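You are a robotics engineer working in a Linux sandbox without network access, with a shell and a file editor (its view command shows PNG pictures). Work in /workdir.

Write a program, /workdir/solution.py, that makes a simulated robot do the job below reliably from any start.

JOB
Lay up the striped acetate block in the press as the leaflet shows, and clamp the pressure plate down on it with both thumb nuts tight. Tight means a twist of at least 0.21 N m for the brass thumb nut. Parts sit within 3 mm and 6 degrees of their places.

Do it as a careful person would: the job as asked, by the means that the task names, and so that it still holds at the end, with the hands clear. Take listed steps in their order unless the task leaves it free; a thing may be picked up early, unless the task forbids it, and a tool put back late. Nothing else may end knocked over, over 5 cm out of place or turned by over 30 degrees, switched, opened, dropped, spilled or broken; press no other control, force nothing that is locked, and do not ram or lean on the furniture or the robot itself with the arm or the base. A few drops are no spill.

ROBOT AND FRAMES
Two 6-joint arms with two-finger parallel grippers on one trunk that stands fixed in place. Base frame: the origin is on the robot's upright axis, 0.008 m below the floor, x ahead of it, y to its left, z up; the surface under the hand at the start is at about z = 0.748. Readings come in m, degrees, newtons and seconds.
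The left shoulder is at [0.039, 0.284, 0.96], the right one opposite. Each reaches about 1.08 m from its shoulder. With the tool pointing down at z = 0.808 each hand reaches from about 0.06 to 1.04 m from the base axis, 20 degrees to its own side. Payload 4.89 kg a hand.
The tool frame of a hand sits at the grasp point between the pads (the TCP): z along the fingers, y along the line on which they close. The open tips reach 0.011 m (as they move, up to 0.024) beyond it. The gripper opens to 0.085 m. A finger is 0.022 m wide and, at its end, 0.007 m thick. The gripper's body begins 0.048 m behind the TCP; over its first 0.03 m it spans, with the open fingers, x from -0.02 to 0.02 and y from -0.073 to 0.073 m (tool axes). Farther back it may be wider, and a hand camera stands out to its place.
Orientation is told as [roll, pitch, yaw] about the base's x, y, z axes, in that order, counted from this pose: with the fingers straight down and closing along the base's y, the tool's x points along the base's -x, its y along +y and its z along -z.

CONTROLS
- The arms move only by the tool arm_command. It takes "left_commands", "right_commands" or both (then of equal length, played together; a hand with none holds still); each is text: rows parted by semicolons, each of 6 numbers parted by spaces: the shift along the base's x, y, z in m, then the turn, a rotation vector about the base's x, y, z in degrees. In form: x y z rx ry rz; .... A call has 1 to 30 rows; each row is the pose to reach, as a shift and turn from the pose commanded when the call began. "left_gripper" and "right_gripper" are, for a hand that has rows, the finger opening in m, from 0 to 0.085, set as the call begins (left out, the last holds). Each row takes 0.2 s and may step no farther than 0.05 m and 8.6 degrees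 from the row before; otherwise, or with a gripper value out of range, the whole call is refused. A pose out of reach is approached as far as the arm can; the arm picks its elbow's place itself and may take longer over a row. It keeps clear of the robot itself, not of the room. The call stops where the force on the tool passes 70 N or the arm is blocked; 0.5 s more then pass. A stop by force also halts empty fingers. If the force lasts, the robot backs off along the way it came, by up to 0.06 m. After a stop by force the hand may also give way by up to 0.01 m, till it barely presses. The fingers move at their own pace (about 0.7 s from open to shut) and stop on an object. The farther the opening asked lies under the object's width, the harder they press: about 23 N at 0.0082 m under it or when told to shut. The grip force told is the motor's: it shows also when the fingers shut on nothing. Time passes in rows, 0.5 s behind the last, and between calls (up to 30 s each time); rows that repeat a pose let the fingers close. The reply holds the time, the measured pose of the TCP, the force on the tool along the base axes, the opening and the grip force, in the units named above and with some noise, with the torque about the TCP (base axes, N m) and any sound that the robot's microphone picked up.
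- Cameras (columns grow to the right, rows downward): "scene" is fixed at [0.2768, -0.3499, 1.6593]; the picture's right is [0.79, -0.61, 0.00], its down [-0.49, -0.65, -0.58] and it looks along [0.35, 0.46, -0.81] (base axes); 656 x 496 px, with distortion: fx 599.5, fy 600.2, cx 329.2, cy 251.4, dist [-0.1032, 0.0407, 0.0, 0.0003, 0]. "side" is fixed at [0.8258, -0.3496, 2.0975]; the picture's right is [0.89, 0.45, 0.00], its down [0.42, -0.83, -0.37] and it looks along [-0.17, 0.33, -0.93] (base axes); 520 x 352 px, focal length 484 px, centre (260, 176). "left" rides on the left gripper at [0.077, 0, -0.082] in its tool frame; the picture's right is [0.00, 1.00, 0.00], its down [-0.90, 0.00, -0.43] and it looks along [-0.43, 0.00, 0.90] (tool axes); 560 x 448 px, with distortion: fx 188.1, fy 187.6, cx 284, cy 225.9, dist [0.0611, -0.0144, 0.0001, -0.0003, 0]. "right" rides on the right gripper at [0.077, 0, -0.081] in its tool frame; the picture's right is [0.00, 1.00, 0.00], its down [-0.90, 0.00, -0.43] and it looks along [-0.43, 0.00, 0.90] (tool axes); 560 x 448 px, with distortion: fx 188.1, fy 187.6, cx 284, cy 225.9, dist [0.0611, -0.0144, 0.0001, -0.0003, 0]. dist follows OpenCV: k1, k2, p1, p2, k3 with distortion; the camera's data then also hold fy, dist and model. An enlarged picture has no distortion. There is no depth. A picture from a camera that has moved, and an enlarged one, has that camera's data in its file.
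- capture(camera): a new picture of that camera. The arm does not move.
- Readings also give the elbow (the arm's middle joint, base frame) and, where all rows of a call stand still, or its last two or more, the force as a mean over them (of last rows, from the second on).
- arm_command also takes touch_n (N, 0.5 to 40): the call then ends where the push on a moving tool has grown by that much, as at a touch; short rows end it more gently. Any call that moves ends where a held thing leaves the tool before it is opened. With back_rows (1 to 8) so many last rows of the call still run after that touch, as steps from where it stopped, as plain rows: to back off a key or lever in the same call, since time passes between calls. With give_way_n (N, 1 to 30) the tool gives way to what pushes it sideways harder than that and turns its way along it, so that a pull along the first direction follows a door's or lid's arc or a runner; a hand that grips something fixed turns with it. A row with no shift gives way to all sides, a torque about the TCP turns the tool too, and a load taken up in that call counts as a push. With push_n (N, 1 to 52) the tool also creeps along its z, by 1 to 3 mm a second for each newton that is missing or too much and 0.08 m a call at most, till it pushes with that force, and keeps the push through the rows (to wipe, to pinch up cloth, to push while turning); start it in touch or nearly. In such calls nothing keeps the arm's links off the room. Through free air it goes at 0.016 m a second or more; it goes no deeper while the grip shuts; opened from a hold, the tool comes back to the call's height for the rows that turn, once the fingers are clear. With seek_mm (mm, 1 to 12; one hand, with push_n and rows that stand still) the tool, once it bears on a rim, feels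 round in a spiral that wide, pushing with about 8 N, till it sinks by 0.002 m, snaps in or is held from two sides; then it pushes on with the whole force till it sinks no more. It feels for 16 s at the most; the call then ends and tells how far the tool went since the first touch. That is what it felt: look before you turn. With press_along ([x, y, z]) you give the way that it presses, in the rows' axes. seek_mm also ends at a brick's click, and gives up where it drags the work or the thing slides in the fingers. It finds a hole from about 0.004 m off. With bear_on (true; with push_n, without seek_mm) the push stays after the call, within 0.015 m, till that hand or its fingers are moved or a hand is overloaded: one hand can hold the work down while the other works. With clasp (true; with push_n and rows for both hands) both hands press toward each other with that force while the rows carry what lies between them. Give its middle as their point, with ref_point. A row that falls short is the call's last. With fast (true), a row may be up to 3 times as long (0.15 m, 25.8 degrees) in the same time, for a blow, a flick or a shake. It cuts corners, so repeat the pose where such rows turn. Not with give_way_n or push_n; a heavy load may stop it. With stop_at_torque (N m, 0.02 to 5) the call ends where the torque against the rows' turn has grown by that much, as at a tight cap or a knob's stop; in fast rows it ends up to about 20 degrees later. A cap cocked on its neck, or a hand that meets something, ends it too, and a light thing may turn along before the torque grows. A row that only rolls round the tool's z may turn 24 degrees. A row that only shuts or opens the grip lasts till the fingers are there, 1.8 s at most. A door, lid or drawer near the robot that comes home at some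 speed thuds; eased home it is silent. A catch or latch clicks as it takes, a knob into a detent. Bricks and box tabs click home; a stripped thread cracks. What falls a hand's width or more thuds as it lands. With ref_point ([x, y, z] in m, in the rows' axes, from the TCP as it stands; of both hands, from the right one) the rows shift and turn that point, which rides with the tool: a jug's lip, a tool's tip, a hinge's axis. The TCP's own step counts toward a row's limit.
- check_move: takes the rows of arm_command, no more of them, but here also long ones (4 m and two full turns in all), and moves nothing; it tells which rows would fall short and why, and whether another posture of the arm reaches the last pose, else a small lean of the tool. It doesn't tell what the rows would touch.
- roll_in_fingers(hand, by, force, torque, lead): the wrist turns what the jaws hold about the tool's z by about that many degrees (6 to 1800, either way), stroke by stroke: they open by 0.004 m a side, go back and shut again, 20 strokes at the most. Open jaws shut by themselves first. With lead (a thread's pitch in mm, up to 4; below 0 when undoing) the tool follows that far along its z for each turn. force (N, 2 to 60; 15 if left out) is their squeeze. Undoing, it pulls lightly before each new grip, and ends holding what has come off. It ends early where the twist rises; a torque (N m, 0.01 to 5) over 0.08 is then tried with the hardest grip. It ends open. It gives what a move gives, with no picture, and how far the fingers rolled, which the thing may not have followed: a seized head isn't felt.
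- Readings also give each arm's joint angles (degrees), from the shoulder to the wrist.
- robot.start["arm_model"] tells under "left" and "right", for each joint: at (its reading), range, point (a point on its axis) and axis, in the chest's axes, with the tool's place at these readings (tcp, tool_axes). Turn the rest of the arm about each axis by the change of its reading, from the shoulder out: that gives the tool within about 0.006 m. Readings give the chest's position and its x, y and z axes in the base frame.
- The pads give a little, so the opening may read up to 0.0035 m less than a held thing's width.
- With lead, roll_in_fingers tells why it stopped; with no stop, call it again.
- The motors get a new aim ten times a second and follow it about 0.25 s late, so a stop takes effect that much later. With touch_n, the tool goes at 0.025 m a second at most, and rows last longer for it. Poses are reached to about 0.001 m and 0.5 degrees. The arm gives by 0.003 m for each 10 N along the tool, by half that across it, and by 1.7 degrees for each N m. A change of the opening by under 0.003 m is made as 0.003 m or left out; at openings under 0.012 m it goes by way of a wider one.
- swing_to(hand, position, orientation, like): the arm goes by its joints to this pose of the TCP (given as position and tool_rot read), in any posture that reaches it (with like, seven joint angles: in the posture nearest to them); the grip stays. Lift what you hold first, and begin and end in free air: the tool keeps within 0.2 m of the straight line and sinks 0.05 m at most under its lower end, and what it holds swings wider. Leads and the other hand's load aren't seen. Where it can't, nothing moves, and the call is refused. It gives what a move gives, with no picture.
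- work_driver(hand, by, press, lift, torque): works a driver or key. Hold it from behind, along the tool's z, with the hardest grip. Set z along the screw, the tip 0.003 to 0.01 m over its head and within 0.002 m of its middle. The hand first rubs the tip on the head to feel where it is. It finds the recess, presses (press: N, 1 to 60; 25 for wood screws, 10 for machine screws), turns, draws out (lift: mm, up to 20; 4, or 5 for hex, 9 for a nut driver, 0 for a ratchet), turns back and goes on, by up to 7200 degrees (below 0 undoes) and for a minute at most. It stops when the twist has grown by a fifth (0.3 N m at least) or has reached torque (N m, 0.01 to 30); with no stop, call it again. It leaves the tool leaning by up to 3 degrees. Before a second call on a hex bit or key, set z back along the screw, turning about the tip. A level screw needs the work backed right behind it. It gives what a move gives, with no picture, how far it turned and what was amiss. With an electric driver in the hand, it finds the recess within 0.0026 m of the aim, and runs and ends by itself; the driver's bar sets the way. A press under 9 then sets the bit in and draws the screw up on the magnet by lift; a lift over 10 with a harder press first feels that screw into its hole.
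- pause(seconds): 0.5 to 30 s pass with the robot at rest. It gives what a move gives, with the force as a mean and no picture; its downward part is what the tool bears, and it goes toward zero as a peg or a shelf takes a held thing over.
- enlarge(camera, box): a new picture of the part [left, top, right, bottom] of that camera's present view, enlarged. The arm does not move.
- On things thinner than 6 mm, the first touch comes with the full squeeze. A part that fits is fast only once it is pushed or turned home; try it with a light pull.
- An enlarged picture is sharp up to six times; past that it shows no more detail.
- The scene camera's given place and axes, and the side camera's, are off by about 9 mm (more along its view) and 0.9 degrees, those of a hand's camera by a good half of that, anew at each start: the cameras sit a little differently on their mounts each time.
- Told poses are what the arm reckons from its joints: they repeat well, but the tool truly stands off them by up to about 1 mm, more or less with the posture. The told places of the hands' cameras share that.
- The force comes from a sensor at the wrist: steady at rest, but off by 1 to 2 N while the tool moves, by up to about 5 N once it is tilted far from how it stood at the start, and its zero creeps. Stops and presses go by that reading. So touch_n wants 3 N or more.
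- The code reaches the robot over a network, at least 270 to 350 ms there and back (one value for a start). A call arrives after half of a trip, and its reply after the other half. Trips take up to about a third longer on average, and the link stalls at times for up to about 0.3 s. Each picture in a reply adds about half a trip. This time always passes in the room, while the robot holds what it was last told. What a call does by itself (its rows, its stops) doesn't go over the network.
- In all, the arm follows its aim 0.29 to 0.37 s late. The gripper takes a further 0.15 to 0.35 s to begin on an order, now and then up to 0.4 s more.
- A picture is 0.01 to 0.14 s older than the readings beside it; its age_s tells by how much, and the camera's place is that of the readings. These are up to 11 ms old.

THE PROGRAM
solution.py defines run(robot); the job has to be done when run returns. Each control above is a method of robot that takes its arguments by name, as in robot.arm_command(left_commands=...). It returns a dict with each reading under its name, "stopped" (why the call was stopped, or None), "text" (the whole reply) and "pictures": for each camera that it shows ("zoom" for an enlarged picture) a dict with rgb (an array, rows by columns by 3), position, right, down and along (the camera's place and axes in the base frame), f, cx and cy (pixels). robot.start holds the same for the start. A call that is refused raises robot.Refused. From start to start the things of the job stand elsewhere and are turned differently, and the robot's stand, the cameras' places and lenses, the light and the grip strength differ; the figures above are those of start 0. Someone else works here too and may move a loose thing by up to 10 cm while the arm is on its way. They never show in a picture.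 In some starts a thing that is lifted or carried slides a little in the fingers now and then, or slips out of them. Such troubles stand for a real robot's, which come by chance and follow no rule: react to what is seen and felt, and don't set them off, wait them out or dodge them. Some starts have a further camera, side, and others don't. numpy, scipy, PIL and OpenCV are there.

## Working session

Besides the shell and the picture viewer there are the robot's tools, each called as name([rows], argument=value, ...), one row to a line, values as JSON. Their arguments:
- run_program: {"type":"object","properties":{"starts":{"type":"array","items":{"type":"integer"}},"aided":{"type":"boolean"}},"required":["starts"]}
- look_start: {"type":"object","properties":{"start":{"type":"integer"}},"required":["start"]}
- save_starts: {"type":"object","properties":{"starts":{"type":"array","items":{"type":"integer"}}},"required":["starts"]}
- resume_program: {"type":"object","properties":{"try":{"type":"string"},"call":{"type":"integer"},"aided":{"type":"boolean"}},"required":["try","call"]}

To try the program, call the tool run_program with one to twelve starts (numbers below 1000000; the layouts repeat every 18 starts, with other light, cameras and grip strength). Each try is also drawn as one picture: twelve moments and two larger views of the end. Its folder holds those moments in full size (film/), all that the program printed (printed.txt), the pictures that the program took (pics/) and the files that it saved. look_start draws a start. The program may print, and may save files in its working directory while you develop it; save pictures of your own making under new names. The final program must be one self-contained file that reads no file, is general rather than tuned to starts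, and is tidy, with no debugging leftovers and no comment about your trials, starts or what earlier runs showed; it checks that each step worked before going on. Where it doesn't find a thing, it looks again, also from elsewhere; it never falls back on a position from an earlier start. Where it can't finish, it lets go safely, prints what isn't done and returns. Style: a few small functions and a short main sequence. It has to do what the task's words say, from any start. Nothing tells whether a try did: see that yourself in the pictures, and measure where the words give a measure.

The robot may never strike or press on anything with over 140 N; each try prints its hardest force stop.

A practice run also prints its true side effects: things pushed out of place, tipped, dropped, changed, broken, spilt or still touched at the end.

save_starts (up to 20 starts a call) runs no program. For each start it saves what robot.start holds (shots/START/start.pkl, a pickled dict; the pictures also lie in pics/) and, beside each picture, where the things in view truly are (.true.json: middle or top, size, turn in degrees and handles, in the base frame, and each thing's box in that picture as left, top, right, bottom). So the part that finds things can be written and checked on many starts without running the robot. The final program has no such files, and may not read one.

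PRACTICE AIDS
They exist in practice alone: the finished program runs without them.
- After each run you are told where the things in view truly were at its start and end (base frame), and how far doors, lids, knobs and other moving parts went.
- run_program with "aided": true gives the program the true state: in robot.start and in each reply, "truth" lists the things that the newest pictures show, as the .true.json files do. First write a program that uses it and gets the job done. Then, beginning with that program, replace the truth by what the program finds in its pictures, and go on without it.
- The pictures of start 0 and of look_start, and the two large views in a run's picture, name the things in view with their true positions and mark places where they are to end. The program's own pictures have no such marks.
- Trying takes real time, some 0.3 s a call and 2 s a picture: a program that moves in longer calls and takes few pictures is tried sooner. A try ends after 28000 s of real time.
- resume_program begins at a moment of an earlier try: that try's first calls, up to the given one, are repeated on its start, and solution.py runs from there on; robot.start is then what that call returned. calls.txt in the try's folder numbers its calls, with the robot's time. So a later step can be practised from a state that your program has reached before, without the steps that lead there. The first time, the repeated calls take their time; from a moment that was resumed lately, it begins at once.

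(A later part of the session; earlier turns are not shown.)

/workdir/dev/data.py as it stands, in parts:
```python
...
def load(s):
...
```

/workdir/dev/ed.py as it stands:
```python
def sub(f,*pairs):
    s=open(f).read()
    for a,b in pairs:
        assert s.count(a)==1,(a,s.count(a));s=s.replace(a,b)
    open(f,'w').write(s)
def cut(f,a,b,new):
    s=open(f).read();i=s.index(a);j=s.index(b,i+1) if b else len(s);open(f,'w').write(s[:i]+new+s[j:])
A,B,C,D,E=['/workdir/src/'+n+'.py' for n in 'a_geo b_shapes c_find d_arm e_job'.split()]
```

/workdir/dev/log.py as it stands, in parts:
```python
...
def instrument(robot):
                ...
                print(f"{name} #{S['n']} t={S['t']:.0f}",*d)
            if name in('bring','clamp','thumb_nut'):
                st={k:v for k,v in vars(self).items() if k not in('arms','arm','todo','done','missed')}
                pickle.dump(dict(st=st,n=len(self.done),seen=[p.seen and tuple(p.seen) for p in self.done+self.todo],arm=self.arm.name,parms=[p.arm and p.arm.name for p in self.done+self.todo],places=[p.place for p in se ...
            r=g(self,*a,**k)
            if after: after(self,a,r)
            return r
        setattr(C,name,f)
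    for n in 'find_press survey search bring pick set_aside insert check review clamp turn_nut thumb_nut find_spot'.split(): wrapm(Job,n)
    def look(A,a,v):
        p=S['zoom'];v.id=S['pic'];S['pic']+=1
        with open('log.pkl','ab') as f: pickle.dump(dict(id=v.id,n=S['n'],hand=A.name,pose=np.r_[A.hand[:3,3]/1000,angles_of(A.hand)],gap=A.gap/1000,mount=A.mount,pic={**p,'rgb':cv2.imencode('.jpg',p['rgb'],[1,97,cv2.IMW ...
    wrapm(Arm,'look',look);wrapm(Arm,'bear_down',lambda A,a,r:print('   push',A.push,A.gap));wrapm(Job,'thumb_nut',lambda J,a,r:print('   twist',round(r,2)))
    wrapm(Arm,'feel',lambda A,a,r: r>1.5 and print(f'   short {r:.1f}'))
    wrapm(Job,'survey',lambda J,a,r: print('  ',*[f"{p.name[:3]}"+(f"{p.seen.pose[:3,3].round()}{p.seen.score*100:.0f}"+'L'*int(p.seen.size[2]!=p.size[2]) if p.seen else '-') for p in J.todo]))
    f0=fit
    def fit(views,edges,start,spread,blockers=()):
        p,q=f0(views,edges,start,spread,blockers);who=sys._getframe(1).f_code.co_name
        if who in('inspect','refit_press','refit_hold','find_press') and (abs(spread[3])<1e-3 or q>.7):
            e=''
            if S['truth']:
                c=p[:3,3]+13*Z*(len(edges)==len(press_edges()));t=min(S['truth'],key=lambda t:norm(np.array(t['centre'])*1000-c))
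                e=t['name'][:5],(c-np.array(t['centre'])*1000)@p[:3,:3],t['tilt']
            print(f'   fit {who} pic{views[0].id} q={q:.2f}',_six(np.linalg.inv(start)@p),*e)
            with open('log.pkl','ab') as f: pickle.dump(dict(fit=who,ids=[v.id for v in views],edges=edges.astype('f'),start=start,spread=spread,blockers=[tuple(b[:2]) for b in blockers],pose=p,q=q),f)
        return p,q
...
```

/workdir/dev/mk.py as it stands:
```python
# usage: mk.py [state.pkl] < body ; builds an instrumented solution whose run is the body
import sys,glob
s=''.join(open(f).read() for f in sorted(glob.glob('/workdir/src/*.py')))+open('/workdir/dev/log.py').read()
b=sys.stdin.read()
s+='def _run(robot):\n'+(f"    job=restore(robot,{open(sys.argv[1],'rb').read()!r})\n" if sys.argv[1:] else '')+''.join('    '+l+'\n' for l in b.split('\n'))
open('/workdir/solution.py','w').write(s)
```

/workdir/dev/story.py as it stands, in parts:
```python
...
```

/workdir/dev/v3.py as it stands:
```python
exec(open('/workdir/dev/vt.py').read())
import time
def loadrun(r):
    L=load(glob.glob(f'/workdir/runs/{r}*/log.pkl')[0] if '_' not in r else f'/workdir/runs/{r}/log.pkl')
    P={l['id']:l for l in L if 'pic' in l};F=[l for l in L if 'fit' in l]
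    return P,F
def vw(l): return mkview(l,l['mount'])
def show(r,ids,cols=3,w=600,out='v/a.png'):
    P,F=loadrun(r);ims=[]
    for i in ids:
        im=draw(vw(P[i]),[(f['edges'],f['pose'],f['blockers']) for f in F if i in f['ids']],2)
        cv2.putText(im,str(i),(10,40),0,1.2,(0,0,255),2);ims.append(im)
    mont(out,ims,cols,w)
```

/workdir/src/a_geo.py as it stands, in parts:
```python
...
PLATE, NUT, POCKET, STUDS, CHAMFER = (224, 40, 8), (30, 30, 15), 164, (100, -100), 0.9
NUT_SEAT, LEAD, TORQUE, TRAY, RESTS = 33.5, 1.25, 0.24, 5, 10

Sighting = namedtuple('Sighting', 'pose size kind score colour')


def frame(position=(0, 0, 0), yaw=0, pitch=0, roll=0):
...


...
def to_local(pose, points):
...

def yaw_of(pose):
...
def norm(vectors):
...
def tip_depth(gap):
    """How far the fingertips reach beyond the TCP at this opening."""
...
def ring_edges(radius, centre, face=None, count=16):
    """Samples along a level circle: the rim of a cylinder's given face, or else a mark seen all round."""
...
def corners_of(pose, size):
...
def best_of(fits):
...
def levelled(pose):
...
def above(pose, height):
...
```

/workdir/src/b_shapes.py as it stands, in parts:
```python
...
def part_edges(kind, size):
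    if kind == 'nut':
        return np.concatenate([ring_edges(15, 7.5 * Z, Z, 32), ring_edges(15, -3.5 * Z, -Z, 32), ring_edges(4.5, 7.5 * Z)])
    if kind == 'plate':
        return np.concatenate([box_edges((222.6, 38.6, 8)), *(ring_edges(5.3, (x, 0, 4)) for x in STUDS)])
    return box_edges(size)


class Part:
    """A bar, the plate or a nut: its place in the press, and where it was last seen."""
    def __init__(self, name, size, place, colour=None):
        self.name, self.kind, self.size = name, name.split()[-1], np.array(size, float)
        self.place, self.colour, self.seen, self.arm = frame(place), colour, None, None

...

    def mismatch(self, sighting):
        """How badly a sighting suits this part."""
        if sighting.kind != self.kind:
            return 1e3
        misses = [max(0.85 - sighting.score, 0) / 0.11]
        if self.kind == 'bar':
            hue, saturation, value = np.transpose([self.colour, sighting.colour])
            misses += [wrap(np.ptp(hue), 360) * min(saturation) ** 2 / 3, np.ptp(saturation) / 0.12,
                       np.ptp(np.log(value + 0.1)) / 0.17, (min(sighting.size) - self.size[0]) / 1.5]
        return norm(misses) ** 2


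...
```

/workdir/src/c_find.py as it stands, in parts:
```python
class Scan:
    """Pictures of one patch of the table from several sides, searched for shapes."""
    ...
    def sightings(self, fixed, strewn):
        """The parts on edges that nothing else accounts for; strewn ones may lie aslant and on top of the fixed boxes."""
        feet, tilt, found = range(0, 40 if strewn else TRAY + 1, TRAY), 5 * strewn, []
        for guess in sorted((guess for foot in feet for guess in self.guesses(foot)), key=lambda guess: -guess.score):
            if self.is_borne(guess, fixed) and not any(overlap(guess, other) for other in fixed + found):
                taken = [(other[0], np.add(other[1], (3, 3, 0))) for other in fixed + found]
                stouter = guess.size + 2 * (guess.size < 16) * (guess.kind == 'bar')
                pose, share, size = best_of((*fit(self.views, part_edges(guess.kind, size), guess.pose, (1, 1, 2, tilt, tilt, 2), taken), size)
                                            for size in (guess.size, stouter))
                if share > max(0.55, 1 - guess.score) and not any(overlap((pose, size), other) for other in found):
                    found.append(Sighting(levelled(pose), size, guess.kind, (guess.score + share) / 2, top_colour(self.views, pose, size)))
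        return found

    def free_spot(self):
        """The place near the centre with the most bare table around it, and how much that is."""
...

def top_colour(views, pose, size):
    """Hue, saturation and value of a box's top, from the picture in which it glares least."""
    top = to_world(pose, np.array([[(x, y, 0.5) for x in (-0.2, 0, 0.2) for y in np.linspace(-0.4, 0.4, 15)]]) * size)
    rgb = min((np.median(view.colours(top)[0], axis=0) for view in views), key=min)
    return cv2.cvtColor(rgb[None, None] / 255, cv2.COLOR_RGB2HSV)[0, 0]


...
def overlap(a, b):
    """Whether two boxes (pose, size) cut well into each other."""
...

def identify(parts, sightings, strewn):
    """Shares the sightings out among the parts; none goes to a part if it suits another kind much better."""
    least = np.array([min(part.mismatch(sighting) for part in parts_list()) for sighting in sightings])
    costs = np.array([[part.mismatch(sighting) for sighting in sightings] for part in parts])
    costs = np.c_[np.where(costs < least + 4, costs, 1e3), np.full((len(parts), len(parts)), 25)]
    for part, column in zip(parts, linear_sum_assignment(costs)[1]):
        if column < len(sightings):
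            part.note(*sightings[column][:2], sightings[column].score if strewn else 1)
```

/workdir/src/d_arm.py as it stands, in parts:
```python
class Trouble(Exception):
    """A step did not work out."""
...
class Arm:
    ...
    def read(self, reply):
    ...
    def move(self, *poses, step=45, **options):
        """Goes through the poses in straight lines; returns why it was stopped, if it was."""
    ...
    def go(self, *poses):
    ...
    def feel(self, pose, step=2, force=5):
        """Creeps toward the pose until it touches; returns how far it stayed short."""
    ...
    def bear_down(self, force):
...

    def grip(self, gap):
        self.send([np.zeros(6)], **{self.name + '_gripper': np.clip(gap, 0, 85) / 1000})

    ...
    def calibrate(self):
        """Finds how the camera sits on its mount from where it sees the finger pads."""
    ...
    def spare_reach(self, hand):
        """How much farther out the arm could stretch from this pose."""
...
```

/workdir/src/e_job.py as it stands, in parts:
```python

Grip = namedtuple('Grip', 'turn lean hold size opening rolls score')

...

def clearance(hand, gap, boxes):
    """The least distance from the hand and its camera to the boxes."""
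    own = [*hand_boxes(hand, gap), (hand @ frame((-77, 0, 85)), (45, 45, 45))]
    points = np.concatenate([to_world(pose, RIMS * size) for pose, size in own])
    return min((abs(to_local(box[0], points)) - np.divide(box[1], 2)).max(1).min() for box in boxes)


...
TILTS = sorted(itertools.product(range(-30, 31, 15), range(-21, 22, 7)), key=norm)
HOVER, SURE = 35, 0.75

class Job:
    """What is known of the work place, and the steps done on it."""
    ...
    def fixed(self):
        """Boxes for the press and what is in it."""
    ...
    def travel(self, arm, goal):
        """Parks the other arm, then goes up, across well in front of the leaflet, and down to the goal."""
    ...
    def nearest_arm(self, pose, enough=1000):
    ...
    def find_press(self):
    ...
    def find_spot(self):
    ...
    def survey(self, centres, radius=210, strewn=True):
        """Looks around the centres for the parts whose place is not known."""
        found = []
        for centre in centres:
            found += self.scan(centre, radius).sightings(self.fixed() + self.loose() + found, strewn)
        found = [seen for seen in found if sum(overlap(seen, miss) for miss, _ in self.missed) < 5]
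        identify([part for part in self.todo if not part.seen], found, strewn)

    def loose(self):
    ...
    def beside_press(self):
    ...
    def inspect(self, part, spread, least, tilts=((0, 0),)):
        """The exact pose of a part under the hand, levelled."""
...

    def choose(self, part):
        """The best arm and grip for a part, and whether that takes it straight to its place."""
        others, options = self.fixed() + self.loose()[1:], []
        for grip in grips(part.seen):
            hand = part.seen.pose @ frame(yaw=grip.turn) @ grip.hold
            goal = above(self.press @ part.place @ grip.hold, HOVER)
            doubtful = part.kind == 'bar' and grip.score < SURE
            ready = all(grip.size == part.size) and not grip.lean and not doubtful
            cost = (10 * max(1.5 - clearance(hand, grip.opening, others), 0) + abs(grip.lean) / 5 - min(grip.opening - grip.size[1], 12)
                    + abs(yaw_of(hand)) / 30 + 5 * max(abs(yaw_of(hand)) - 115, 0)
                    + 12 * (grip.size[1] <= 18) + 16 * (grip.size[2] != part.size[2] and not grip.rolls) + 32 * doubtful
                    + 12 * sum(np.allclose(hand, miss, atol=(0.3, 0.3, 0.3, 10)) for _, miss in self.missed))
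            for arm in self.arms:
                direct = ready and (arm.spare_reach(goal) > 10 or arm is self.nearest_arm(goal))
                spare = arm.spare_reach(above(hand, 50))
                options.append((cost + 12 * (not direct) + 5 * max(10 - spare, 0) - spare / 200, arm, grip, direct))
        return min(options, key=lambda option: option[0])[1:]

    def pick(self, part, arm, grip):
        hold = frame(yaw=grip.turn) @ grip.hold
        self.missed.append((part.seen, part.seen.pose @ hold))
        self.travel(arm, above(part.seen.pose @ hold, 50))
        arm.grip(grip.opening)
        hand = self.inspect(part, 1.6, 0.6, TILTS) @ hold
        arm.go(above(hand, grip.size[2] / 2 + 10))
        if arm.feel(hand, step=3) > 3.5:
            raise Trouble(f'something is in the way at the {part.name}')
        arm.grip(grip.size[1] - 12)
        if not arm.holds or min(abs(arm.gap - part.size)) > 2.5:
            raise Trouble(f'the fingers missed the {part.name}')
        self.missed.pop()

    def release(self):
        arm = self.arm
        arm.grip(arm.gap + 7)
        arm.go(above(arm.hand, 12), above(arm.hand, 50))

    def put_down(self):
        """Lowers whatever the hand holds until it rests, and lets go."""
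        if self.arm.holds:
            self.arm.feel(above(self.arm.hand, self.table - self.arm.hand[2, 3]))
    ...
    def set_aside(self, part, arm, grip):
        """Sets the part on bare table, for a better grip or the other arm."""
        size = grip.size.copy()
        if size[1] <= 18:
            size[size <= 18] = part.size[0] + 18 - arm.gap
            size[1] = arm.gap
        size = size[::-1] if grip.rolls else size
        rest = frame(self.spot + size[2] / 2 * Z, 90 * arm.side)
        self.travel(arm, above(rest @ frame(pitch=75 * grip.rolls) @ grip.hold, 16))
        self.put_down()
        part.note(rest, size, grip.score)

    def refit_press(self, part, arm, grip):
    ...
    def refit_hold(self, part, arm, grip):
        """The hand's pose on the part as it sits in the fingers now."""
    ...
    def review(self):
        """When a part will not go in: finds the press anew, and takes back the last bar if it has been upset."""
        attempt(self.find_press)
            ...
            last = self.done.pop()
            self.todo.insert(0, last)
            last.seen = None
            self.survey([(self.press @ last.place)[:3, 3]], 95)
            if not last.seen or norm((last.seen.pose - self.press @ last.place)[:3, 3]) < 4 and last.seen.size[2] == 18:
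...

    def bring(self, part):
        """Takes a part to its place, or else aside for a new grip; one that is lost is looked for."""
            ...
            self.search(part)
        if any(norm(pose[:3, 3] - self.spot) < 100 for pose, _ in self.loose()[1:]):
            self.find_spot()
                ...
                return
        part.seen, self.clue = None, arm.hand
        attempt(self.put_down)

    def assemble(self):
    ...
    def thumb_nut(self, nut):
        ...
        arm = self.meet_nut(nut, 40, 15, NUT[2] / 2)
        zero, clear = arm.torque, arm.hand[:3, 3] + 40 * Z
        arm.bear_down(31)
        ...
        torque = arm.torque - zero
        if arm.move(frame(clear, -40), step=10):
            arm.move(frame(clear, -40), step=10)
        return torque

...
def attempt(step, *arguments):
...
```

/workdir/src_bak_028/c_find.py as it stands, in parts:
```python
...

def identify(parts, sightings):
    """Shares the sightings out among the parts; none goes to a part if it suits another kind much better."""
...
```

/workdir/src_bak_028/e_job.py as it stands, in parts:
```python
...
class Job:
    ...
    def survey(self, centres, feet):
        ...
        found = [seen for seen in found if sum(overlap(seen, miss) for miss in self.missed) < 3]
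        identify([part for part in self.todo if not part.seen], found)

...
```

```bash
cd /workdir && cat > /tmp/e.py <<'E'
exec(open('dev/ed.py').read())
sub(B,("""    if kind == 'nut':
        return np.concatenate([ring_edges(15, 7.5 * Z, Z, 32), ring_edges(15, -3.5 * Z, -Z, 32), ring_edges(4.5, 7.5 * Z)])
""","""    if 'nut' in kind:
        top = 3.5 if kind == UPTURNED else 7.5
        return np.concatenate([ring_edges(15, top * Z, Z, 32), ring_edges(15, (top - 11) * Z, -Z, 32), ring_edges(4.5, 7.5 * Z)])
"""),("if sighting.kind != self.kind:","if self.kind not in sighting.kind:"))
cut(B,"        self.place, self.colour, self.seen","    def mismatch",'''        self.place, self.colour = frame(place), colour
        self.seen, self.sure, self.arm = None, True, None

    def note(self, pose, size=None, kind=None):
        """Remembers where the part is; a rough size tells which way up a bar is."""
        size = self.size if size is None else np.sort(self.size)[np.argsort(np.argsort(size))]
        self.seen = Sighting(pose, size, kind or self.kind, 1, self.colour)

''')
sub(A,("\nSighting = ","UPTURNED = 'upturned nut'\n\nSighting = "))
sub(C,("def identify(parts, sightings, strewn):","def identify(parts, sightings):"),("part.note(*sightings[column][:2], sightings[column].score if strewn else 1)","part.note(*sightings[column][:3])"))
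cut(C,"                stouter = guess.size","        return found\n\n    def free",'''                pose, share, like = best_of((*fit(self.views, part_edges(like.kind, like.size), like.pose, (1, 1, 2, tilt, tilt, 2), taken), like)
                                            for like in look_alikes(guess, strewn))
                seen = Sighting(levelled(pose), like.size, like.kind, (guess.score + share) / 2, top_colour(self.views, pose, like.size))
                if share > 0.55 and seen.score > 0.5 and not any(overlap(seen, other) for other in found):
                    found.append(seen)
''')
sub(C,("def top_colour(","""def look_alikes(guess, strewn):
    yield guess
    if guess.kind == 'bar':
        yield guess._replace(size=guess.size + 2 * (guess.size < 16))
    if guess.kind == 'nut' and strewn:
        yield from (guess._replace(kind=UPTURNED, pose=above(guess.pose, height)) for height in (0, 4))


def top_colour("""))
sub(E,("if not part.seen], found, strewn)","if not part.seen], found)"),("HOVER, SURE = 35, 0.75","HOVER, ROLL = 35, 80"))
cut(E,"Grip = namedtuple","def clearance",'''Grip = namedtuple('Grip', 'turn lean hold size opening gauges rolls')


def grips(part):
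    """Ways to take a part, turned so that the jaws close along its y; hold is the hand's pose on it.

    A grip across a bar gauges which way up it is; a leaning one can roll a fallen part upright."""
    turns = range(0, 360, {'bar': 90, 'plate': 180, 'nut': 30}[part.kind])
    for turn, lean, spare in itertools.product(turns, (0, -20, 20), (8, 5) if part.kind == 'bar' else (12, 6)):
        size = part.seen.size[[1, 0, 2]] if turn % 180 else part.seen.size
        tips = (size[0] / 2 - 12.5) * X - 3 * Z * (not part.sure) if size[1] == 50 else -3 * Z
        yield Grip(turn, lean, frame(tips, pitch=lean) @ frame(tip_depth(size[1]) * Z), size, max(size[1], 18) + spare,
                   size[1] <= 18, lean < 0 and (size[0] == 18 or part.seen.kind == UPTURNED))


''')
cut(E,"    def choose(","    def release",'''    def choose(self, part):
        """The best arm and grip for a part, and whether that takes it straight to its place."""
        others, options = self.fixed() + self.loose()[1:], []
        fallen = part.seen.size[2] != part.size[2] or part.seen.kind == UPTURNED
        doubtful = part.kind == 'bar' and not part.sure
        for grip in grips(part):
            hand = part.seen.pose @ frame(yaw=grip.turn) @ grip.hold
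            goal = above(self.press @ part.place @ grip.hold, HOVER)
            cost = (10 * max(1.5 - clearance(hand, grip.opening, others), 0) - min(grip.opening - grip.size[1], 12)
                    + abs(grip.lean) / 5 + abs(yaw_of(hand)) / 30 + 5 * max(abs(yaw_of(hand)) - 115, 0)
                    + (12 if grip.gauges else 32 * doubtful) + 16 * (fallen and not grip.rolls)
                    + 12 * sum(np.allclose(hand, miss, atol=(0.3, 0.3, 0.3, 10)) for _, miss in self.missed))
            for arm in self.arms:
                reaches = arm.spare_reach(goal) > 10 or arm is self.nearest_arm(goal)
                direct = reaches and not (fallen or doubtful or grip.lean or grip.gauges)
                spare = arm.spare_reach(above(hand, 50))
                options.append((cost + 12 * (not direct) + 5 * max(10 - spare, 0) - spare / 200, arm, grip, direct))
        return min(options, key=lambda option: option[0])[1:]

    def pick(self, part, arm, grip):
        hold, pose = frame(yaw=grip.turn) @ grip.hold, part.seen.pose
        self.missed.append((part.seen, pose @ hold))
        self.travel(arm, above(pose @ hold, 50))
        arm.grip(grip.opening)
        try:
            pose = self.inspect(part, 1.6, 0.6, TILTS)
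        except Trouble:
            if self.misses(part.seen) < 2:
                raise
        arm.go(above(pose @ hold, grip.size[2] / 2 + 10))
        if arm.feel(pose @ hold, step=3) > (3.5 if part.sure else grip.size[2] / 2 + 3):
            raise Trouble(f'something is in the way at the {part.name}')
        arm.grip(grip.size[1] - 12)
        if not arm.holds or min(abs(arm.gap - part.size)) > 2.5:
            raise Trouble(f'the fingers missed the {part.name}')
        self.missed.pop()

    def draw_out(self, plate):
        """Slides the plate away from the side of the press with the fingertips, to make room for a grip."""
        pose, arm = plate.seen.pose, self.nearest_arm(plate.seen.pose)
        side = to_local(self.press, pose[:3, 3])[1]
        if abs(side) > 35:
            self.travel(arm, above(pose, 60))
            arm.grip(15)
            arm.feel(above(pose, 15))
            arm.bear_down(20)
            arm.move(frame(25 * np.sign(side) * self.press[:3, 1]) @ arm.hand, step=2)
            arm.let_up()

''')
sub(D,("    def grip(self, gap):","""    def let_up(self):
        clear = above(self.hand, 40)
        if self.move(clear, step=10):
            self.move(clear, step=10)

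    def grip(self, gap):"""))
sub(E,("zero, clear = arm.torque, arm.hand[:3, 3] + 40 * Z","zero = arm.torque"),("""        if arm.move(frame(clear, -40), step=10):
            arm.move(frame(clear, -40), step=10)
""","        arm.let_up()\n"),
("""        found = [seen for seen in found if sum(overlap(seen, miss) for miss, _ in self.missed) < 5]
        identify([part for part in self.todo if not part.seen], found)
""","""        identify([part for part in self.todo if not part.seen], [seen for seen in found if self.misses(seen) < 5])

    def misses(self, seen):
        return sum(overlap(seen, miss) for miss, _ in self.missed)
"""),("""        part.seen, self.clue = None, arm.hand
        attempt(self.put_down)
""","""        self.clue = arm.hand
        attempt(self.put_down)
        if part.kind == 'plate' and self.misses(part.seen) > 1:
            attempt(self.draw_out, part)
        part.seen, part.sure = None, False
"""),("            last.seen = None\n","            last.seen, last.sure = None, False\n"),
("""        self.travel(arm, above(rest @ frame(pitch=75 * grip.rolls) @ grip.hold, 16))
        self.put_down()
        part.note(rest, size, grip.score)
""",'''        self.travel(arm, above(rest @ frame(pitch=ROLL * grip.rolls) @ grip.hold, 20))
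        if grip.rolls and part.kind == 'nut':
            self.roll_again(arm, grip)
        self.put_down()
        part.note(rest, size, None if grip.rolls else part.seen.kind)
        part.sure = part.sure or grip.gauges

    def roll_again(self, arm, grip):
        """Stands the half-turned nut on its rim, swings the open fingers back around it, and rolls it on."""
        arm.feel(above(arm.hand, -25))
        arm.grip(arm.gap + 4)
        swing = [arm.hand @ np.linalg.inv(grip.hold) @ frame(pitch=-pitch) @ grip.hold for pitch in range(0, ROLL + 1, 10)]
        arm.go(*swing)
        arm.grip(grip.size[1] - 12)
        arm.go(*(above(pose, 10) for pose in swing[::-1]))
'''))
sub('dev/log.py',("{p.seen.score*100:.0f}","{p.seen.kind[0]}"))
E
python3 /tmp/e.py; cat > /tmp/t.py <<'E'
exec(open('/workdir/dev/v3.py').read())
P,F=loadrun('029_start15');s=pickle.load(open('runs/029_start15/state1420.pkl','rb'))['st']
f0=fit
def fit(v,e,*a):
    r=f0(v,e,*a)
    if len(e)==80: print(round(r[1],2),end=' ')
    return r
for ids,c,h in(((287,288,289),(680,-173),104),((290,291,292),(680,-173),104),((298,299,300),(496,194),104),((301,302,303),(496,194),104),((11,12,13),(935,-110),104)):
    print([(x.kind,x.pose[:3,3].round(),round(x.score,2)) for x in Scan([vw(P[i]) for i in ids],np.r_[c,s['table']],h).sightings([],True) if 'nut' in x.kind])
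E
python3 /tmp/t.py
```

```text
0.74 0.96 0.96 [('upturned nut', array([ 676., -174.,  737.]), np.float64(0.81))]
0.65 0.76 0.76 [('upturned nut', array([ 676., -174.,  737.]), np.float64(0.69))]
0.69 0.9 0.9 [('upturned nut', array([495., 193., 737.]), np.float64(0.8))]
0.59 0.72 0.72 [('upturned nut', array([495., 193., 737.]), np.float64(0.69))]
0.81 0.81 0.79 0.81 0.8 0.8 [('nut', array([ 938., -153.,  738.]), np.float64(0.78)), ('nut', array([930., -73., 739.]), np.float64(0.78))]
```

```bash
cd /workdir && cat > /tmp/e.py <<'E'
exec(open('dev/ed.py').read())
cut(C,"def look_alikes","def top_colour","")
cut(C,"                pose, share, like =","                if share > 0.55",'''                sizes = guess.size, guess.size + 2 * (guess.size < 16) * (guess.kind == 'bar')
                pose, share, size = best_of((*fit(self.views, part_edges(guess.kind, size), guess.pose, spread, taken), size)
                                            for size in sizes)
                seen = Sighting(levelled(pose), size, guess.kind, (guess.score + share) / 2, top_colour(self.views, pose, size))
''')
sub(C,("feet, tilt, found = range(0, 40 if strewn else TRAY + 1, TRAY), 5 * strewn, []","feet, spread, found = range(0, 40, TRAY) if strewn else (0, TRAY), (1, 1, 2, 5 * strewn, 5 * strewn, 2), []"))
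sub(E,("    def choose(self",'''    def which_way_up(self, nut):
        pose = nut.seen.pose
        self.travel(self.nearest_arm(pose, 50), above(pose, 70))
        view = self.arm.look(corners_of(pose, nut.size + (24, 24, 6)))
        pose, share, kind = best_of((*fit([view], part_edges(kind, NUT), above(pose, lift), (2, 2, 2, 0, 0, 0)), kind)
                                    for kind, lift in (('nut', 0), (UPTURNED, 0), (UPTURNED, 4)))
        if share > 0.7:
            nut.note(pose, kind=kind)

    def choose(self'''),("""        if any(norm(pose[:3, 3] - self.spot)""","""        if part.kind == 'nut':
            attempt(self.which_way_up, part)
        if any(norm(pose[:3, 3] - self.spot)"""))
sub('dev/log.py',("thumb_nut find_spot'","thumb_nut find_spot draw_out roll_again'"),("'refit_hold','find_press')","'refit_hold','find_press') and (abs(spread[3])<1e-3 or q>.7) or sys._getframe(3).f_code.co_name=='which_way_up' #"))
s=open('dev/log.py').read().replace("=='which_way_up' # and (abs(spread[3])<1e-3 or q>.7):","=='which_way_up':");open('dev/log.py','w').write(s)
E
python3 /tmp/e.py
python3 dev/mk.py <<'E'
job=Job(robot)
for arm in job.arms[::-1]: arm.calibrate()
job.find_press();job.find_spot();job.survey(job.beside_press(),strewn=False)
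# short cut: plate and nuts only, each dropped several times and never inserted
job.todo=job.todo[-2:]+job.todo[:-2];rng=np.random.default_rng()
def insert(part,arm,grip):
    r=robot.capture(camera=arm.name);print('HELD',[(t['tilt']) for t in r['truth'] if 'brass' in t['name'] and norm(np.array(t['centre'])*1000-arm.hand[:3,3])<40])
    p=job.press[:3,3]+(rng.uniform(-120,-30),rng.uniform(-200,100),90)
    job.travel(arm,frame(p,0,rng.uniform(-25,25),rng.uniform(-8,8)));arm.grip(45);arm.grip(20)
    r=robot.capture(camera=arm.name);print('DROP',[(np.round(np.array(t['centre'])*1000).tolist(),t['tilt']) for t in r['truth'] if 'brass' in t['name']])
    raise Trouble('dropped on purpose')
job.insert=insert
for k in range(12): job.bring(job.todo[0])
E
```

```text
(no output)
```

run_program(starts=[1,4,11], aided=true)

```text
start 1: the program ran to its end; ended at 82 s after 47 calls; force stops 0; side effects: none; picture: runs/030_start1/film.png
truly, at the start (base frame, m): acetate press middle [0.798, 0.086, 0.769], turned -153.0 degrees; black acetate bar middle [0.738, -0.221, 0.756], turned -90.0 degrees; cream acetate bar middle [0.742, 0.375, 0.756], turned 3.0 degrees; brown acetate bar middle [0.818, -0.219, 0.756], turned -86.0 degrees; orange acetate bar middle [0.796, 0.417, 0.756], turned -93.0 degrees; teal acetate bar middle [0.716, 0.464, 0.756], turned -91.0 degrees; red acetate bar middle [0.725, -0.063, 0.756], turned 46.0 degrees; yellow acetate bar middle [0.714, 0.28, 0.756], turned -93.0 degrees; red acetate bar middle [0.716, 0.418, 0.756], turned -91.0 degrees; teal acetate bar middle [0.806, -0.057, 0.756], turned -115.0 degrees; orange acetate bar middle [0.795, 0.29, 0.756], turned 162.0 degrees; brown acetate bar middle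 [0.715, 0.326, 0.756], turned -91.0 degrees; cream acetate bar middle [0.736, -0.161, 0.756], turned -86.0 degrees; black acetate bar middle [0.833, -0.12, 0.756], turned -153.0 degrees; pressure plate middle [0.88, 0.37, 0.761], turned -91.0 degrees; brass thumb nut middle [0.9, -0.116, 0.754], turned -88.0 degrees
truly, at the end (base frame, m): acetate press middle [0.798, 0.086, 0.769], turned -153.0 degrees; black acetate bar middle [0.738, -0.221, 0.756], turned -90.0 degrees; cream acetate bar middle [0.742, 0.375, 0.756], turned 3.0 degrees; brown acetate bar middle [0.818, -0.219, 0.756], turned -86.0 degrees; orange acetate bar middle [0.796, 0.417, 0.756], turned -93.0 degrees; teal acetate bar middle [0.716, 0.464, 0.756], turned -91.0 degrees; red acetate bar middle [0.725, -0.063, 0.756], turned 46.0 degrees; yellow acetate bar middle [0.714, 0.28, 0.756], turned -93.0 degrees; red acetate bar middle [0.716, 0.418, 0.756], turned -91.0 degrees; teal acetate bar middle [0.806, -0.057, 0.756], turned -115.0 degrees; orange acetate bar middle [0.795, 0.29, 0.756], turned 162.0 degrees; brown acetate bar middle [0.715, 0.326, 0.756], turned -91.0 degrees; cream acetate bar middle [0.736, -0.161, 0.756], turned -86.0 degrees; black acetate bar middle [0.833, -0.12, 0.756], turned -153.0 degrees; pressure plate middle [0.88, 0.37, 0.761], turned -91.0 degrees; brass thumb nut middle [0.9, -0.116, 0.754], turned -88.0 degrees

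start 4: the program ran to its end; ended at 83 s after 47 calls; force stops 0; side effects: none; picture: runs/030_start4/film.png
truly, at the start (base frame, m): acetate press middle [0.782, -0.033, 0.776], turned -20.0 degrees; black acetate bar middle [0.728, -0.378, 0.763], turned -97.0 degrees; cream acetate bar middle [0.787, 0.219, 0.763], turned -97.0 degrees; brown acetate bar middle [0.808, -0.385, 0.763], turned -93.0 degrees; orange acetate bar middle [0.872, 0.254, 0.763], turned -99.0 degrees; teal acetate bar middle [0.799, 0.31, 0.763], turned -97.0 degrees; red acetate bar middle [0.78, -0.322, 0.763], turned 124.0 degrees; yellow acetate bar middle [0.79, 0.164, 0.763], turned 126.0 degrees; red acetate bar middle [0.793, 0.264, 0.763], turned -97.0 degrees; teal acetate bar middle [0.844, -0.163, 0.758], turned 117.0 degrees; orange acetate bar middle [0.859, 0.095, 0.763], turned 80.0 degrees; brown acetate bar middle [0.858, 0.212, 0.763], turned -83.0 degrees; cream acetate bar middle [0.801, -0.238, 0.763], turned -159.0 degrees; black acetate bar middle [0.855, -0.334, 0.763], turned -18.0 degrees; pressure plate middle [0.951, 0.198, 0.768], turned -97.0 degrees; brass thumb nut middle [0.902, -0.293, 0.761], turned -95.0 degrees
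truly, at the end (base frame, m): acetate press middle [0.782, -0.033, 0.776], turned -20.0 degrees; black acetate bar middle [0.728, -0.378, 0.763], turned -97.0 degrees; cream acetate bar middle [0.787, 0.219, 0.763], turned -97.0 degrees; brown acetate bar middle [0.808, -0.385, 0.763], turned -93.0 degrees; orange acetate bar middle [0.872, 0.254, 0.763], turned -99.0 degrees; teal acetate bar middle [0.799, 0.31, 0.763], turned -97.0 degrees; red acetate bar middle [0.78, -0.322, 0.763], turned 124.0 degrees; yellow acetate bar middle [0.79, 0.164, 0.763], turned 126.0 degrees; red acetate bar middle [0.793, 0.264, 0.763], turned -97.0 degrees; teal acetate bar middle [0.844, -0.163, 0.758], turned 117.0 degrees; orange acetate bar middle [0.859, 0.095, 0.763], turned 80.0 degrees; brown acetate bar middle [0.858, 0.212, 0.763], turned -83.0 degrees; cream acetate bar middle [0.801, -0.238, 0.763], turned -159.0 degrees; black acetate bar middle [0.855, -0.334, 0.763], turned -18.0 degrees; pressure plate middle [0.951, 0.198, 0.768], turned -97.0 degrees; brass thumb nut middle [0.902, -0.293, 0.761], turned -95.0 degrees

start 11: the program ran to its end; ended at 84 s after 47 calls; force stops 0; side effects: none; picture: runs/030_start11/film.png
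truly, at the start (base frame, m): acetate press middle [0.655, 0.163, 0.757], turned -114.0 degrees; black acetate bar middle [0.665, -0.165, 0.744], turned -89.0 degrees; cream acetate bar middle [0.711, 0.424, 0.744], turned 49.0 degrees; brown acetate bar middle [0.744, -0.161, 0.744], turned -85.0 degrees; orange acetate bar middle [0.708, 0.489, 0.744], turned -90.0 degrees; teal acetate bar middle [0.626, 0.532, 0.744], turned -88.0 degrees; red acetate bar middle [0.78, 0.001, 0.744], turned 76.0 degrees; yellow acetate bar middle [0.695, 0.348, 0.744], turned -106.0 degrees; red acetate bar middle [0.628, 0.486, 0.744], turned -88.0 degrees; teal acetate bar middle [0.704, -0.01, 0.744], turned 150.0 degrees; orange acetate bar middle [0.778, 0.296, 0.739], turned 45.0 degrees; brown acetate bar middle [0.632, 0.352, 0.744], turned -137.0 degrees; cream acetate bar middle [0.662, -0.105, 0.744], turned -85.0 degrees; black acetate bar middle [0.626, -0.046, 0.744], turned 17.0 degrees; pressure plate middle [0.794, 0.446, 0.749], turned -88.0 degrees; brass thumb nut middle [0.824, -0.057, 0.743], turned -87.0 degrees
truly, at the end (base frame, m): acetate press middle [0.655, 0.163, 0.757], turned -114.0 degrees; black acetate bar middle [0.665, -0.165, 0.744], turned -89.0 degrees; cream acetate bar middle [0.711, 0.424, 0.744], turned 49.0 degrees; brown acetate bar middle [0.744, -0.161, 0.744], turned -85.0 degrees; orange acetate bar middle [0.708, 0.489, 0.744], turned -90.0 degrees; teal acetate bar middle [0.626, 0.532, 0.744], turned -88.0 degrees; red acetate bar middle [0.78, 0.001, 0.744], turned 76.0 degrees; yellow acetate bar middle [0.695, 0.348, 0.744], turned -106.0 degrees; red acetate bar middle [0.628, 0.486, 0.744], turned -88.0 degrees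; teal acetate bar middle [0.704, -0.01, 0.744], turned 150.0 degrees; orange acetate bar middle [0.778, 0.296, 0.739], turned 45.0 degrees; brown acetate bar middle [0.632, 0.352, 0.744], turned -137.0 degrees; cream acetate bar middle [0.662, -0.105, 0.744], turned -85.0 degrees; black acetate bar middle [0.626, -0.046, 0.744], turned 17.0 degrees; pressure plate middle [0.794, 0.446, 0.749], turned -88.0 degrees; brass thumb nut middle [0.824, -0.057, 0.743], turned -87.0 degrees
```

```bash
cd /workdir && for s in 1 4 11; do echo; echo == $s; grep "HELD\|DROP\|genexpr\|roll_again\|Mishap\|Error\|Trouble" runs/030_start$s/out.txt | grep -v purpose | sed 's/.*genexpr.*q=0\?\([.0-9]*\).*/\1/; s/roll_again.*/ROLL/; s/Mishap: //; s/\.0\b//g; s/the thumb nut//' | cut -c1-40 | tr '\n' ' '; done
```

```text
== 1
AttributeError: Can't get local object ' 
== 4
AttributeError: Can't get local object ' 
== 11
AttributeError: Can't get local object ' 
```

```bash
cd /workdir && sed -i 's/job.insert=insert/Job.insert=staticmethod(insert)/; s/for k in range(12): job.bring/for k in range(16): job.bring/' solution.py
```

```text
(no output)
```

run_program(starts=[1,11], aided=true)

```text
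start 1: the program ran to its end; ended at 379 s after 147 calls; force stops 0; side effects: press nut0 on the floor; picture: runs/031_start1/film.png
truly, at the start (base frame, m): acetate press middle [0.798, 0.086, 0.769], turned -153.0 degrees; black acetate bar middle [0.738, -0.221, 0.756], turned -90.0 degrees; cream acetate bar middle [0.742, 0.375, 0.756], turned 3.0 degrees; brown acetate bar middle [0.818, -0.219, 0.756], turned -86.0 degrees; orange acetate bar middle [0.796, 0.417, 0.756], turned -93.0 degrees; teal acetate bar middle [0.716, 0.464, 0.756], turned -91.0 degrees; red acetate bar middle [0.725, -0.063, 0.756], turned 46.0 degrees; yellow acetate bar middle [0.714, 0.28, 0.756], turned -93.0 degrees; red acetate bar middle [0.716, 0.418, 0.756], turned -91.0 degrees; teal acetate bar middle [0.806, -0.057, 0.756], turned -115.0 degrees; orange acetate bar middle [0.795, 0.29, 0.756], turned 162.0 degrees; brown acetate bar middle [0.715, 0.326, 0.756], turned -91.0 degrees; cream acetate bar middle [0.736, -0.161, 0.756], turned -86.0 degrees; black acetate bar middle [0.833, -0.12, 0.756], turned -153.0 degrees; pressure plate middle [0.88, 0.37, 0.761], turned -91.0 degrees; brass thumb nut middle [0.9, -0.116, 0.754], turned -88.0 degrees
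truly, at the end (base frame, m): acetate press middle [0.798, 0.086, 0.769], turned -153.0 degrees; black acetate bar middle [0.738, -0.221, 0.756], turned -90.0 degrees; cream acetate bar middle [0.742, 0.375, 0.756], turned 3.0 degrees; brown acetate bar middle [0.818, -0.219, 0.756], turned -86.0 degrees; orange acetate bar middle [0.796, 0.417, 0.756], turned -93.0 degrees; teal acetate bar middle [0.716, 0.464, 0.756], turned -91.0 degrees; red acetate bar middle [0.725, -0.063, 0.756], turned 46.0 degrees; yellow acetate bar middle [0.714, 0.28, 0.756], turned -93.0 degrees; red acetate bar middle [0.716, 0.418, 0.756], turned -91.0 degrees; teal acetate bar middle [0.806, -0.057, 0.756], turned -115.0 degrees; orange acetate bar middle [0.795, 0.29, 0.756], turned 162.0 degrees; brown acetate bar middle [0.715, 0.326, 0.756], turned -91.0 degrees; cream acetate bar middle [0.736, -0.161, 0.756], turned -86.0 degrees; black acetate bar middle [0.833, -0.12, 0.756], turned -153.0 degrees; pressure plate middle [0.88, 0.37, 0.761], turned -91.0 degrees; brass thumb nut middle [0.928, 3.129, 0.017], turned -8.0 degrees

start 11: the program ran to its end; ended at 603 s after 238 calls; force stops 0; side effects: none; picture: runs/031_start11/film.png
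truly, at the start (base frame, m): acetate press middle [0.655, 0.163, 0.757], turned -114.0 degrees; black acetate bar middle [0.665, -0.165, 0.744], turned -89.0 degrees; cream acetate bar middle [0.711, 0.424, 0.744], turned 49.0 degrees; brown acetate bar middle [0.744, -0.161, 0.744], turned -85.0 degrees; orange acetate bar middle [0.708, 0.489, 0.744], turned -90.0 degrees; teal acetate bar middle [0.626, 0.532, 0.744], turned -88.0 degrees; red acetate bar middle [0.78, 0.001, 0.744], turned 76.0 degrees; yellow acetate bar middle [0.695, 0.348, 0.744], turned -106.0 degrees; red acetate bar middle [0.628, 0.486, 0.744], turned -88.0 degrees; teal acetate bar middle [0.704, -0.01, 0.744], turned 150.0 degrees; orange acetate bar middle [0.778, 0.296, 0.739], turned 45.0 degrees; brown acetate bar middle [0.632, 0.352, 0.744], turned -137.0 degrees; cream acetate bar middle [0.662, -0.105, 0.744], turned -85.0 degrees; black acetate bar middle [0.626, -0.046, 0.744], turned 17.0 degrees; pressure plate middle [0.794, 0.446, 0.749], turned -88.0 degrees; brass thumb nut middle [0.824, -0.057, 0.743], turned -87.0 degrees
truly, at the end (base frame, m): acetate press middle [0.655, 0.163, 0.757], turned -114.0 degrees; black acetate bar middle [0.665, -0.165, 0.744], turned -89.0 degrees; cream acetate bar middle [0.711, 0.424, 0.744], turned 49.0 degrees; brown acetate bar middle [0.744, -0.161, 0.744], turned -85.0 degrees; orange acetate bar middle [0.708, 0.489, 0.744], turned -90.0 degrees; teal acetate bar middle [0.626, 0.532, 0.744], turned -88.0 degrees; red acetate bar middle [0.78, 0.001, 0.744], turned 76.0 degrees; yellow acetate bar middle [0.695, 0.348, 0.744], turned -106.0 degrees; red acetate bar middle [0.628, 0.486, 0.744], turned -88.0 degrees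; teal acetate bar middle [0.704, -0.01, 0.744], turned 150.0 degrees; orange acetate bar middle [0.778, 0.296, 0.739], turned 45.0 degrees; brown acetate bar middle [0.632, 0.352, 0.744], turned -137.0 degrees; cream acetate bar middle [0.662, -0.105, 0.744], turned -85.0 degrees; black acetate bar middle [0.626, -0.046, 0.744], turned 17.0 degrees; pressure plate middle [0.794, 0.446, 0.749], turned -88.0 degrees; brass thumb nut middle [0.426, -0.531, 0.746], turned 98.0 degrees
```

```bash
cd /workdir && for s in 1 11; do echo; echo == $s; grep "HELD\|DROP\|genexpr\|roll_again\|Mishap\|Error\|Trouble" runs/031_start$s/out.txt | grep -v purpose | sed 's/.*genexpr.*q=0\?\([.0-9]*\).*/\1/; s/roll_again.*/ROLL/; s/Mishap: //; s/\.0\b//g; s/the thumb nut//' | cut -c1-40 | tr '\n' ' '; done
```

```text
== 1
.94 .71 .69 .98 .73 .73 HELD [0] DROP [([458, -300, 757], 90)]     raise Trouble(f'the {part.name} is n <run_path>.Trouble:  is not to be seen 
== 11
.92 .44 .65 HELD [0] the left arm did not arrive (stopped in  .94 .69 .67 HELD [0] DROP [([605, 228, 738], 0)] .98 .69 .69 HELD [0] DROP [([436, 96, 738], 0)] .94 .67 .66 HELD [0] DROP [([426, -531, 746], 90)] the left arm did not arrive (out of reac     raise Trouble(f'the {part.name} is n <run_path>.Trouble:  is not to be seen 
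```

```bash
cd /workdir && python3 dev/mk.py <<'E'
job=Job(robot)
for arm in job.arms[::-1]: arm.calibrate()
job.find_press();job.find_spot();job.survey(job.beside_press(),strewn=False)
job.todo=job.todo[-2:]+job.todo[:-2];rng=np.random.default_rng()
w=Job.which_way_up
def fake(self,nut):
    w(self,nut);print('WAY',nut.seen.kind);nut.note(nut.seen.pose,kind=UPTURNED)
Job.which_way_up=fake
for k in range(5): attempt(job.bring,job.todo[0])
job.todo=job.todo[-1:]+job.todo[:-1]
offs=iter((65,48,30,55,10,40,0,70,20,50,50,50,50,50,50,50))
def insert(part,arm,grip):
    job.refit_hold(part,arm,grip)
    p=job.press@frame((rng.uniform(-30,10),-next(offs)*np.sign(job.press[0,1]),88),rng.uniform(-10,10),rng.uniform(-2,2),rng.uniform(-4,4))
    job.travel(arm,p);arm.grip(55);arm.grip(30)
    r=robot.capture(camera=arm.name);print('DROP',[(to_local(job.press,np.array(t['centre'])*1000).round().tolist(),t['tilt']) for t in r['truth'] if 'plate' in t['name']])
    raise Trouble('dropped on purpose')
Job.insert=staticmethod(insert)
for k in range(14): job.bring(job.todo[0])
E
```

```text
(no output)
```

run_program(starts=[1,11], aided=true)

```text
start 1: the program ran to its end; ended at 1101 s after 427 calls; force stops 0; side effects: none; picture: runs/032_start1/film.png
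truly, at the start (base frame, m): acetate press middle [0.798, 0.086, 0.769], turned -153.0 degrees; black acetate bar middle [0.738, -0.221, 0.756], turned -90.0 degrees; cream acetate bar middle [0.742, 0.375, 0.756], turned 3.0 degrees; brown acetate bar middle [0.818, -0.219, 0.756], turned -86.0 degrees; orange acetate bar middle [0.796, 0.417, 0.756], turned -93.0 degrees; teal acetate bar middle [0.716, 0.464, 0.756], turned -91.0 degrees; red acetate bar middle [0.725, -0.063, 0.756], turned 46.0 degrees; yellow acetate bar middle [0.714, 0.28, 0.756], turned -93.0 degrees; red acetate bar middle [0.716, 0.418, 0.756], turned -91.0 degrees; teal acetate bar middle [0.806, -0.057, 0.756], turned -115.0 degrees; orange acetate bar middle [0.795, 0.29, 0.756], turned 162.0 degrees; brown acetate bar middle [0.715, 0.326, 0.756], turned -91.0 degrees; cream acetate bar middle [0.736, -0.161, 0.756], turned -86.0 degrees; black acetate bar middle [0.833, -0.12, 0.756], turned -153.0 degrees; pressure plate middle [0.88, 0.37, 0.761], turned -91.0 degrees; brass thumb nut middle [0.9, -0.116, 0.754], turned -88.0 degrees
truly, at the end (base frame, m): acetate press middle [0.798, 0.086, 0.769], turned -153.0 degrees; black acetate bar middle [0.738, -0.221, 0.756], turned -90.0 degrees; cream acetate bar middle [0.742, 0.375, 0.756], turned 3.0 degrees; brown acetate bar middle [0.818, -0.219, 0.756], turned -86.0 degrees; orange acetate bar middle [0.796, 0.417, 0.756], turned -93.0 degrees; teal acetate bar middle [0.716, 0.464, 0.756], turned -91.0 degrees; red acetate bar middle [0.725, -0.063, 0.756], turned 46.0 degrees; yellow acetate bar middle [0.714, 0.28, 0.756], turned -93.0 degrees; red acetate bar middle [0.716, 0.418, 0.756], turned -91.0 degrees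; teal acetate bar middle [0.806, -0.057, 0.756], turned -115.0 degrees; orange acetate bar middle [0.795, 0.29, 0.756], turned 162.0 degrees; brown acetate bar middle [0.715, 0.326, 0.756], turned -91.0 degrees; cream acetate bar middle [0.736, -0.161, 0.756], turned -86.0 degrees; black acetate bar middle [0.833, -0.12, 0.756], turned -153.0 degrees; pressure plate middle [0.761, 0.121, 0.756], turned -153.0 degrees; brass thumb nut middle [0.538, 0.067, 0.749], turned 59.0 degrees

start 11: the program ran to its end; ended at 1813 s after 623 calls; force stops 0; side effects: none; picture: runs/032_start11/film.png
truly, at the start (base frame, m): acetate press middle [0.655, 0.163, 0.757], turned -114.0 degrees; black acetate bar middle [0.665, -0.165, 0.744], turned -89.0 degrees; cream acetate bar middle [0.711, 0.424, 0.744], turned 49.0 degrees; brown acetate bar middle [0.744, -0.161, 0.744], turned -85.0 degrees; orange acetate bar middle [0.708, 0.489, 0.744], turned -90.0 degrees; teal acetate bar middle [0.626, 0.532, 0.744], turned -88.0 degrees; red acetate bar middle [0.78, 0.001, 0.744], turned 76.0 degrees; yellow acetate bar middle [0.695, 0.348, 0.744], turned -106.0 degrees; red acetate bar middle [0.628, 0.486, 0.744], turned -88.0 degrees; teal acetate bar middle [0.704, -0.01, 0.744], turned 150.0 degrees; orange acetate bar middle [0.778, 0.296, 0.739], turned 45.0 degrees; brown acetate bar middle [0.632, 0.352, 0.744], turned -137.0 degrees; cream acetate bar middle [0.662, -0.105, 0.744], turned -85.0 degrees; black acetate bar middle [0.626, -0.046, 0.744], turned 17.0 degrees; pressure plate middle [0.794, 0.446, 0.749], turned -88.0 degrees; brass thumb nut middle [0.824, -0.057, 0.743], turned -87.0 degrees
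truly, at the end (base frame, m):
```

```bash
cd /workdir && for s in 1 11; do echo; echo == $s; grep "WAY\|DROP\|roll_again\|Mishap\|Error\|Trouble\|draw_out" runs/032_start$s/out.txt | grep -v purpose | sed 's/roll_again.*/ROLL/; s/draw_out.*/DRAW/; s/Mishap: //; s/\.0\b//g; s/the thumb nut//; s/the pressure plate//' | cut -c1-40 | tr '\n' ' '; done
```

```text
== 1
WAY nut ROLL WAY nut ROLL WAY nut  is not where it should be. WAY nut ROLL WAY nut ROLL DROP [([-3, 64, -9], 0)] something is in the way at . something is in the way at . DRAW the fingers missed . DRAW DROP [([-21, 62, -9], 0)] DRAW DROP [([-16, 48, 1], 34)] DRAW     raise Trouble(f'the {part.name} is n <run_path>.Trouble:  is not to be seen 
== 11
WAY nut ROLL WAY nut  is not where it should be. the left arm did not arrive (out of reac  is not to be seen. the left arm did not arrive (out of reac  is not to be seen. the left arm did not arrive (out of reac  is not to be seen. DROP [] the fingers missed . the fingers missed . the fingers missed . DRAW the left arm did not arrive (stopped in  DRAW DROP [] DRAW the left arm did not arrive (out of reac     raise Trouble(f'the {part.name} is n <run_path>.Trouble:  is not to be seen 
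```

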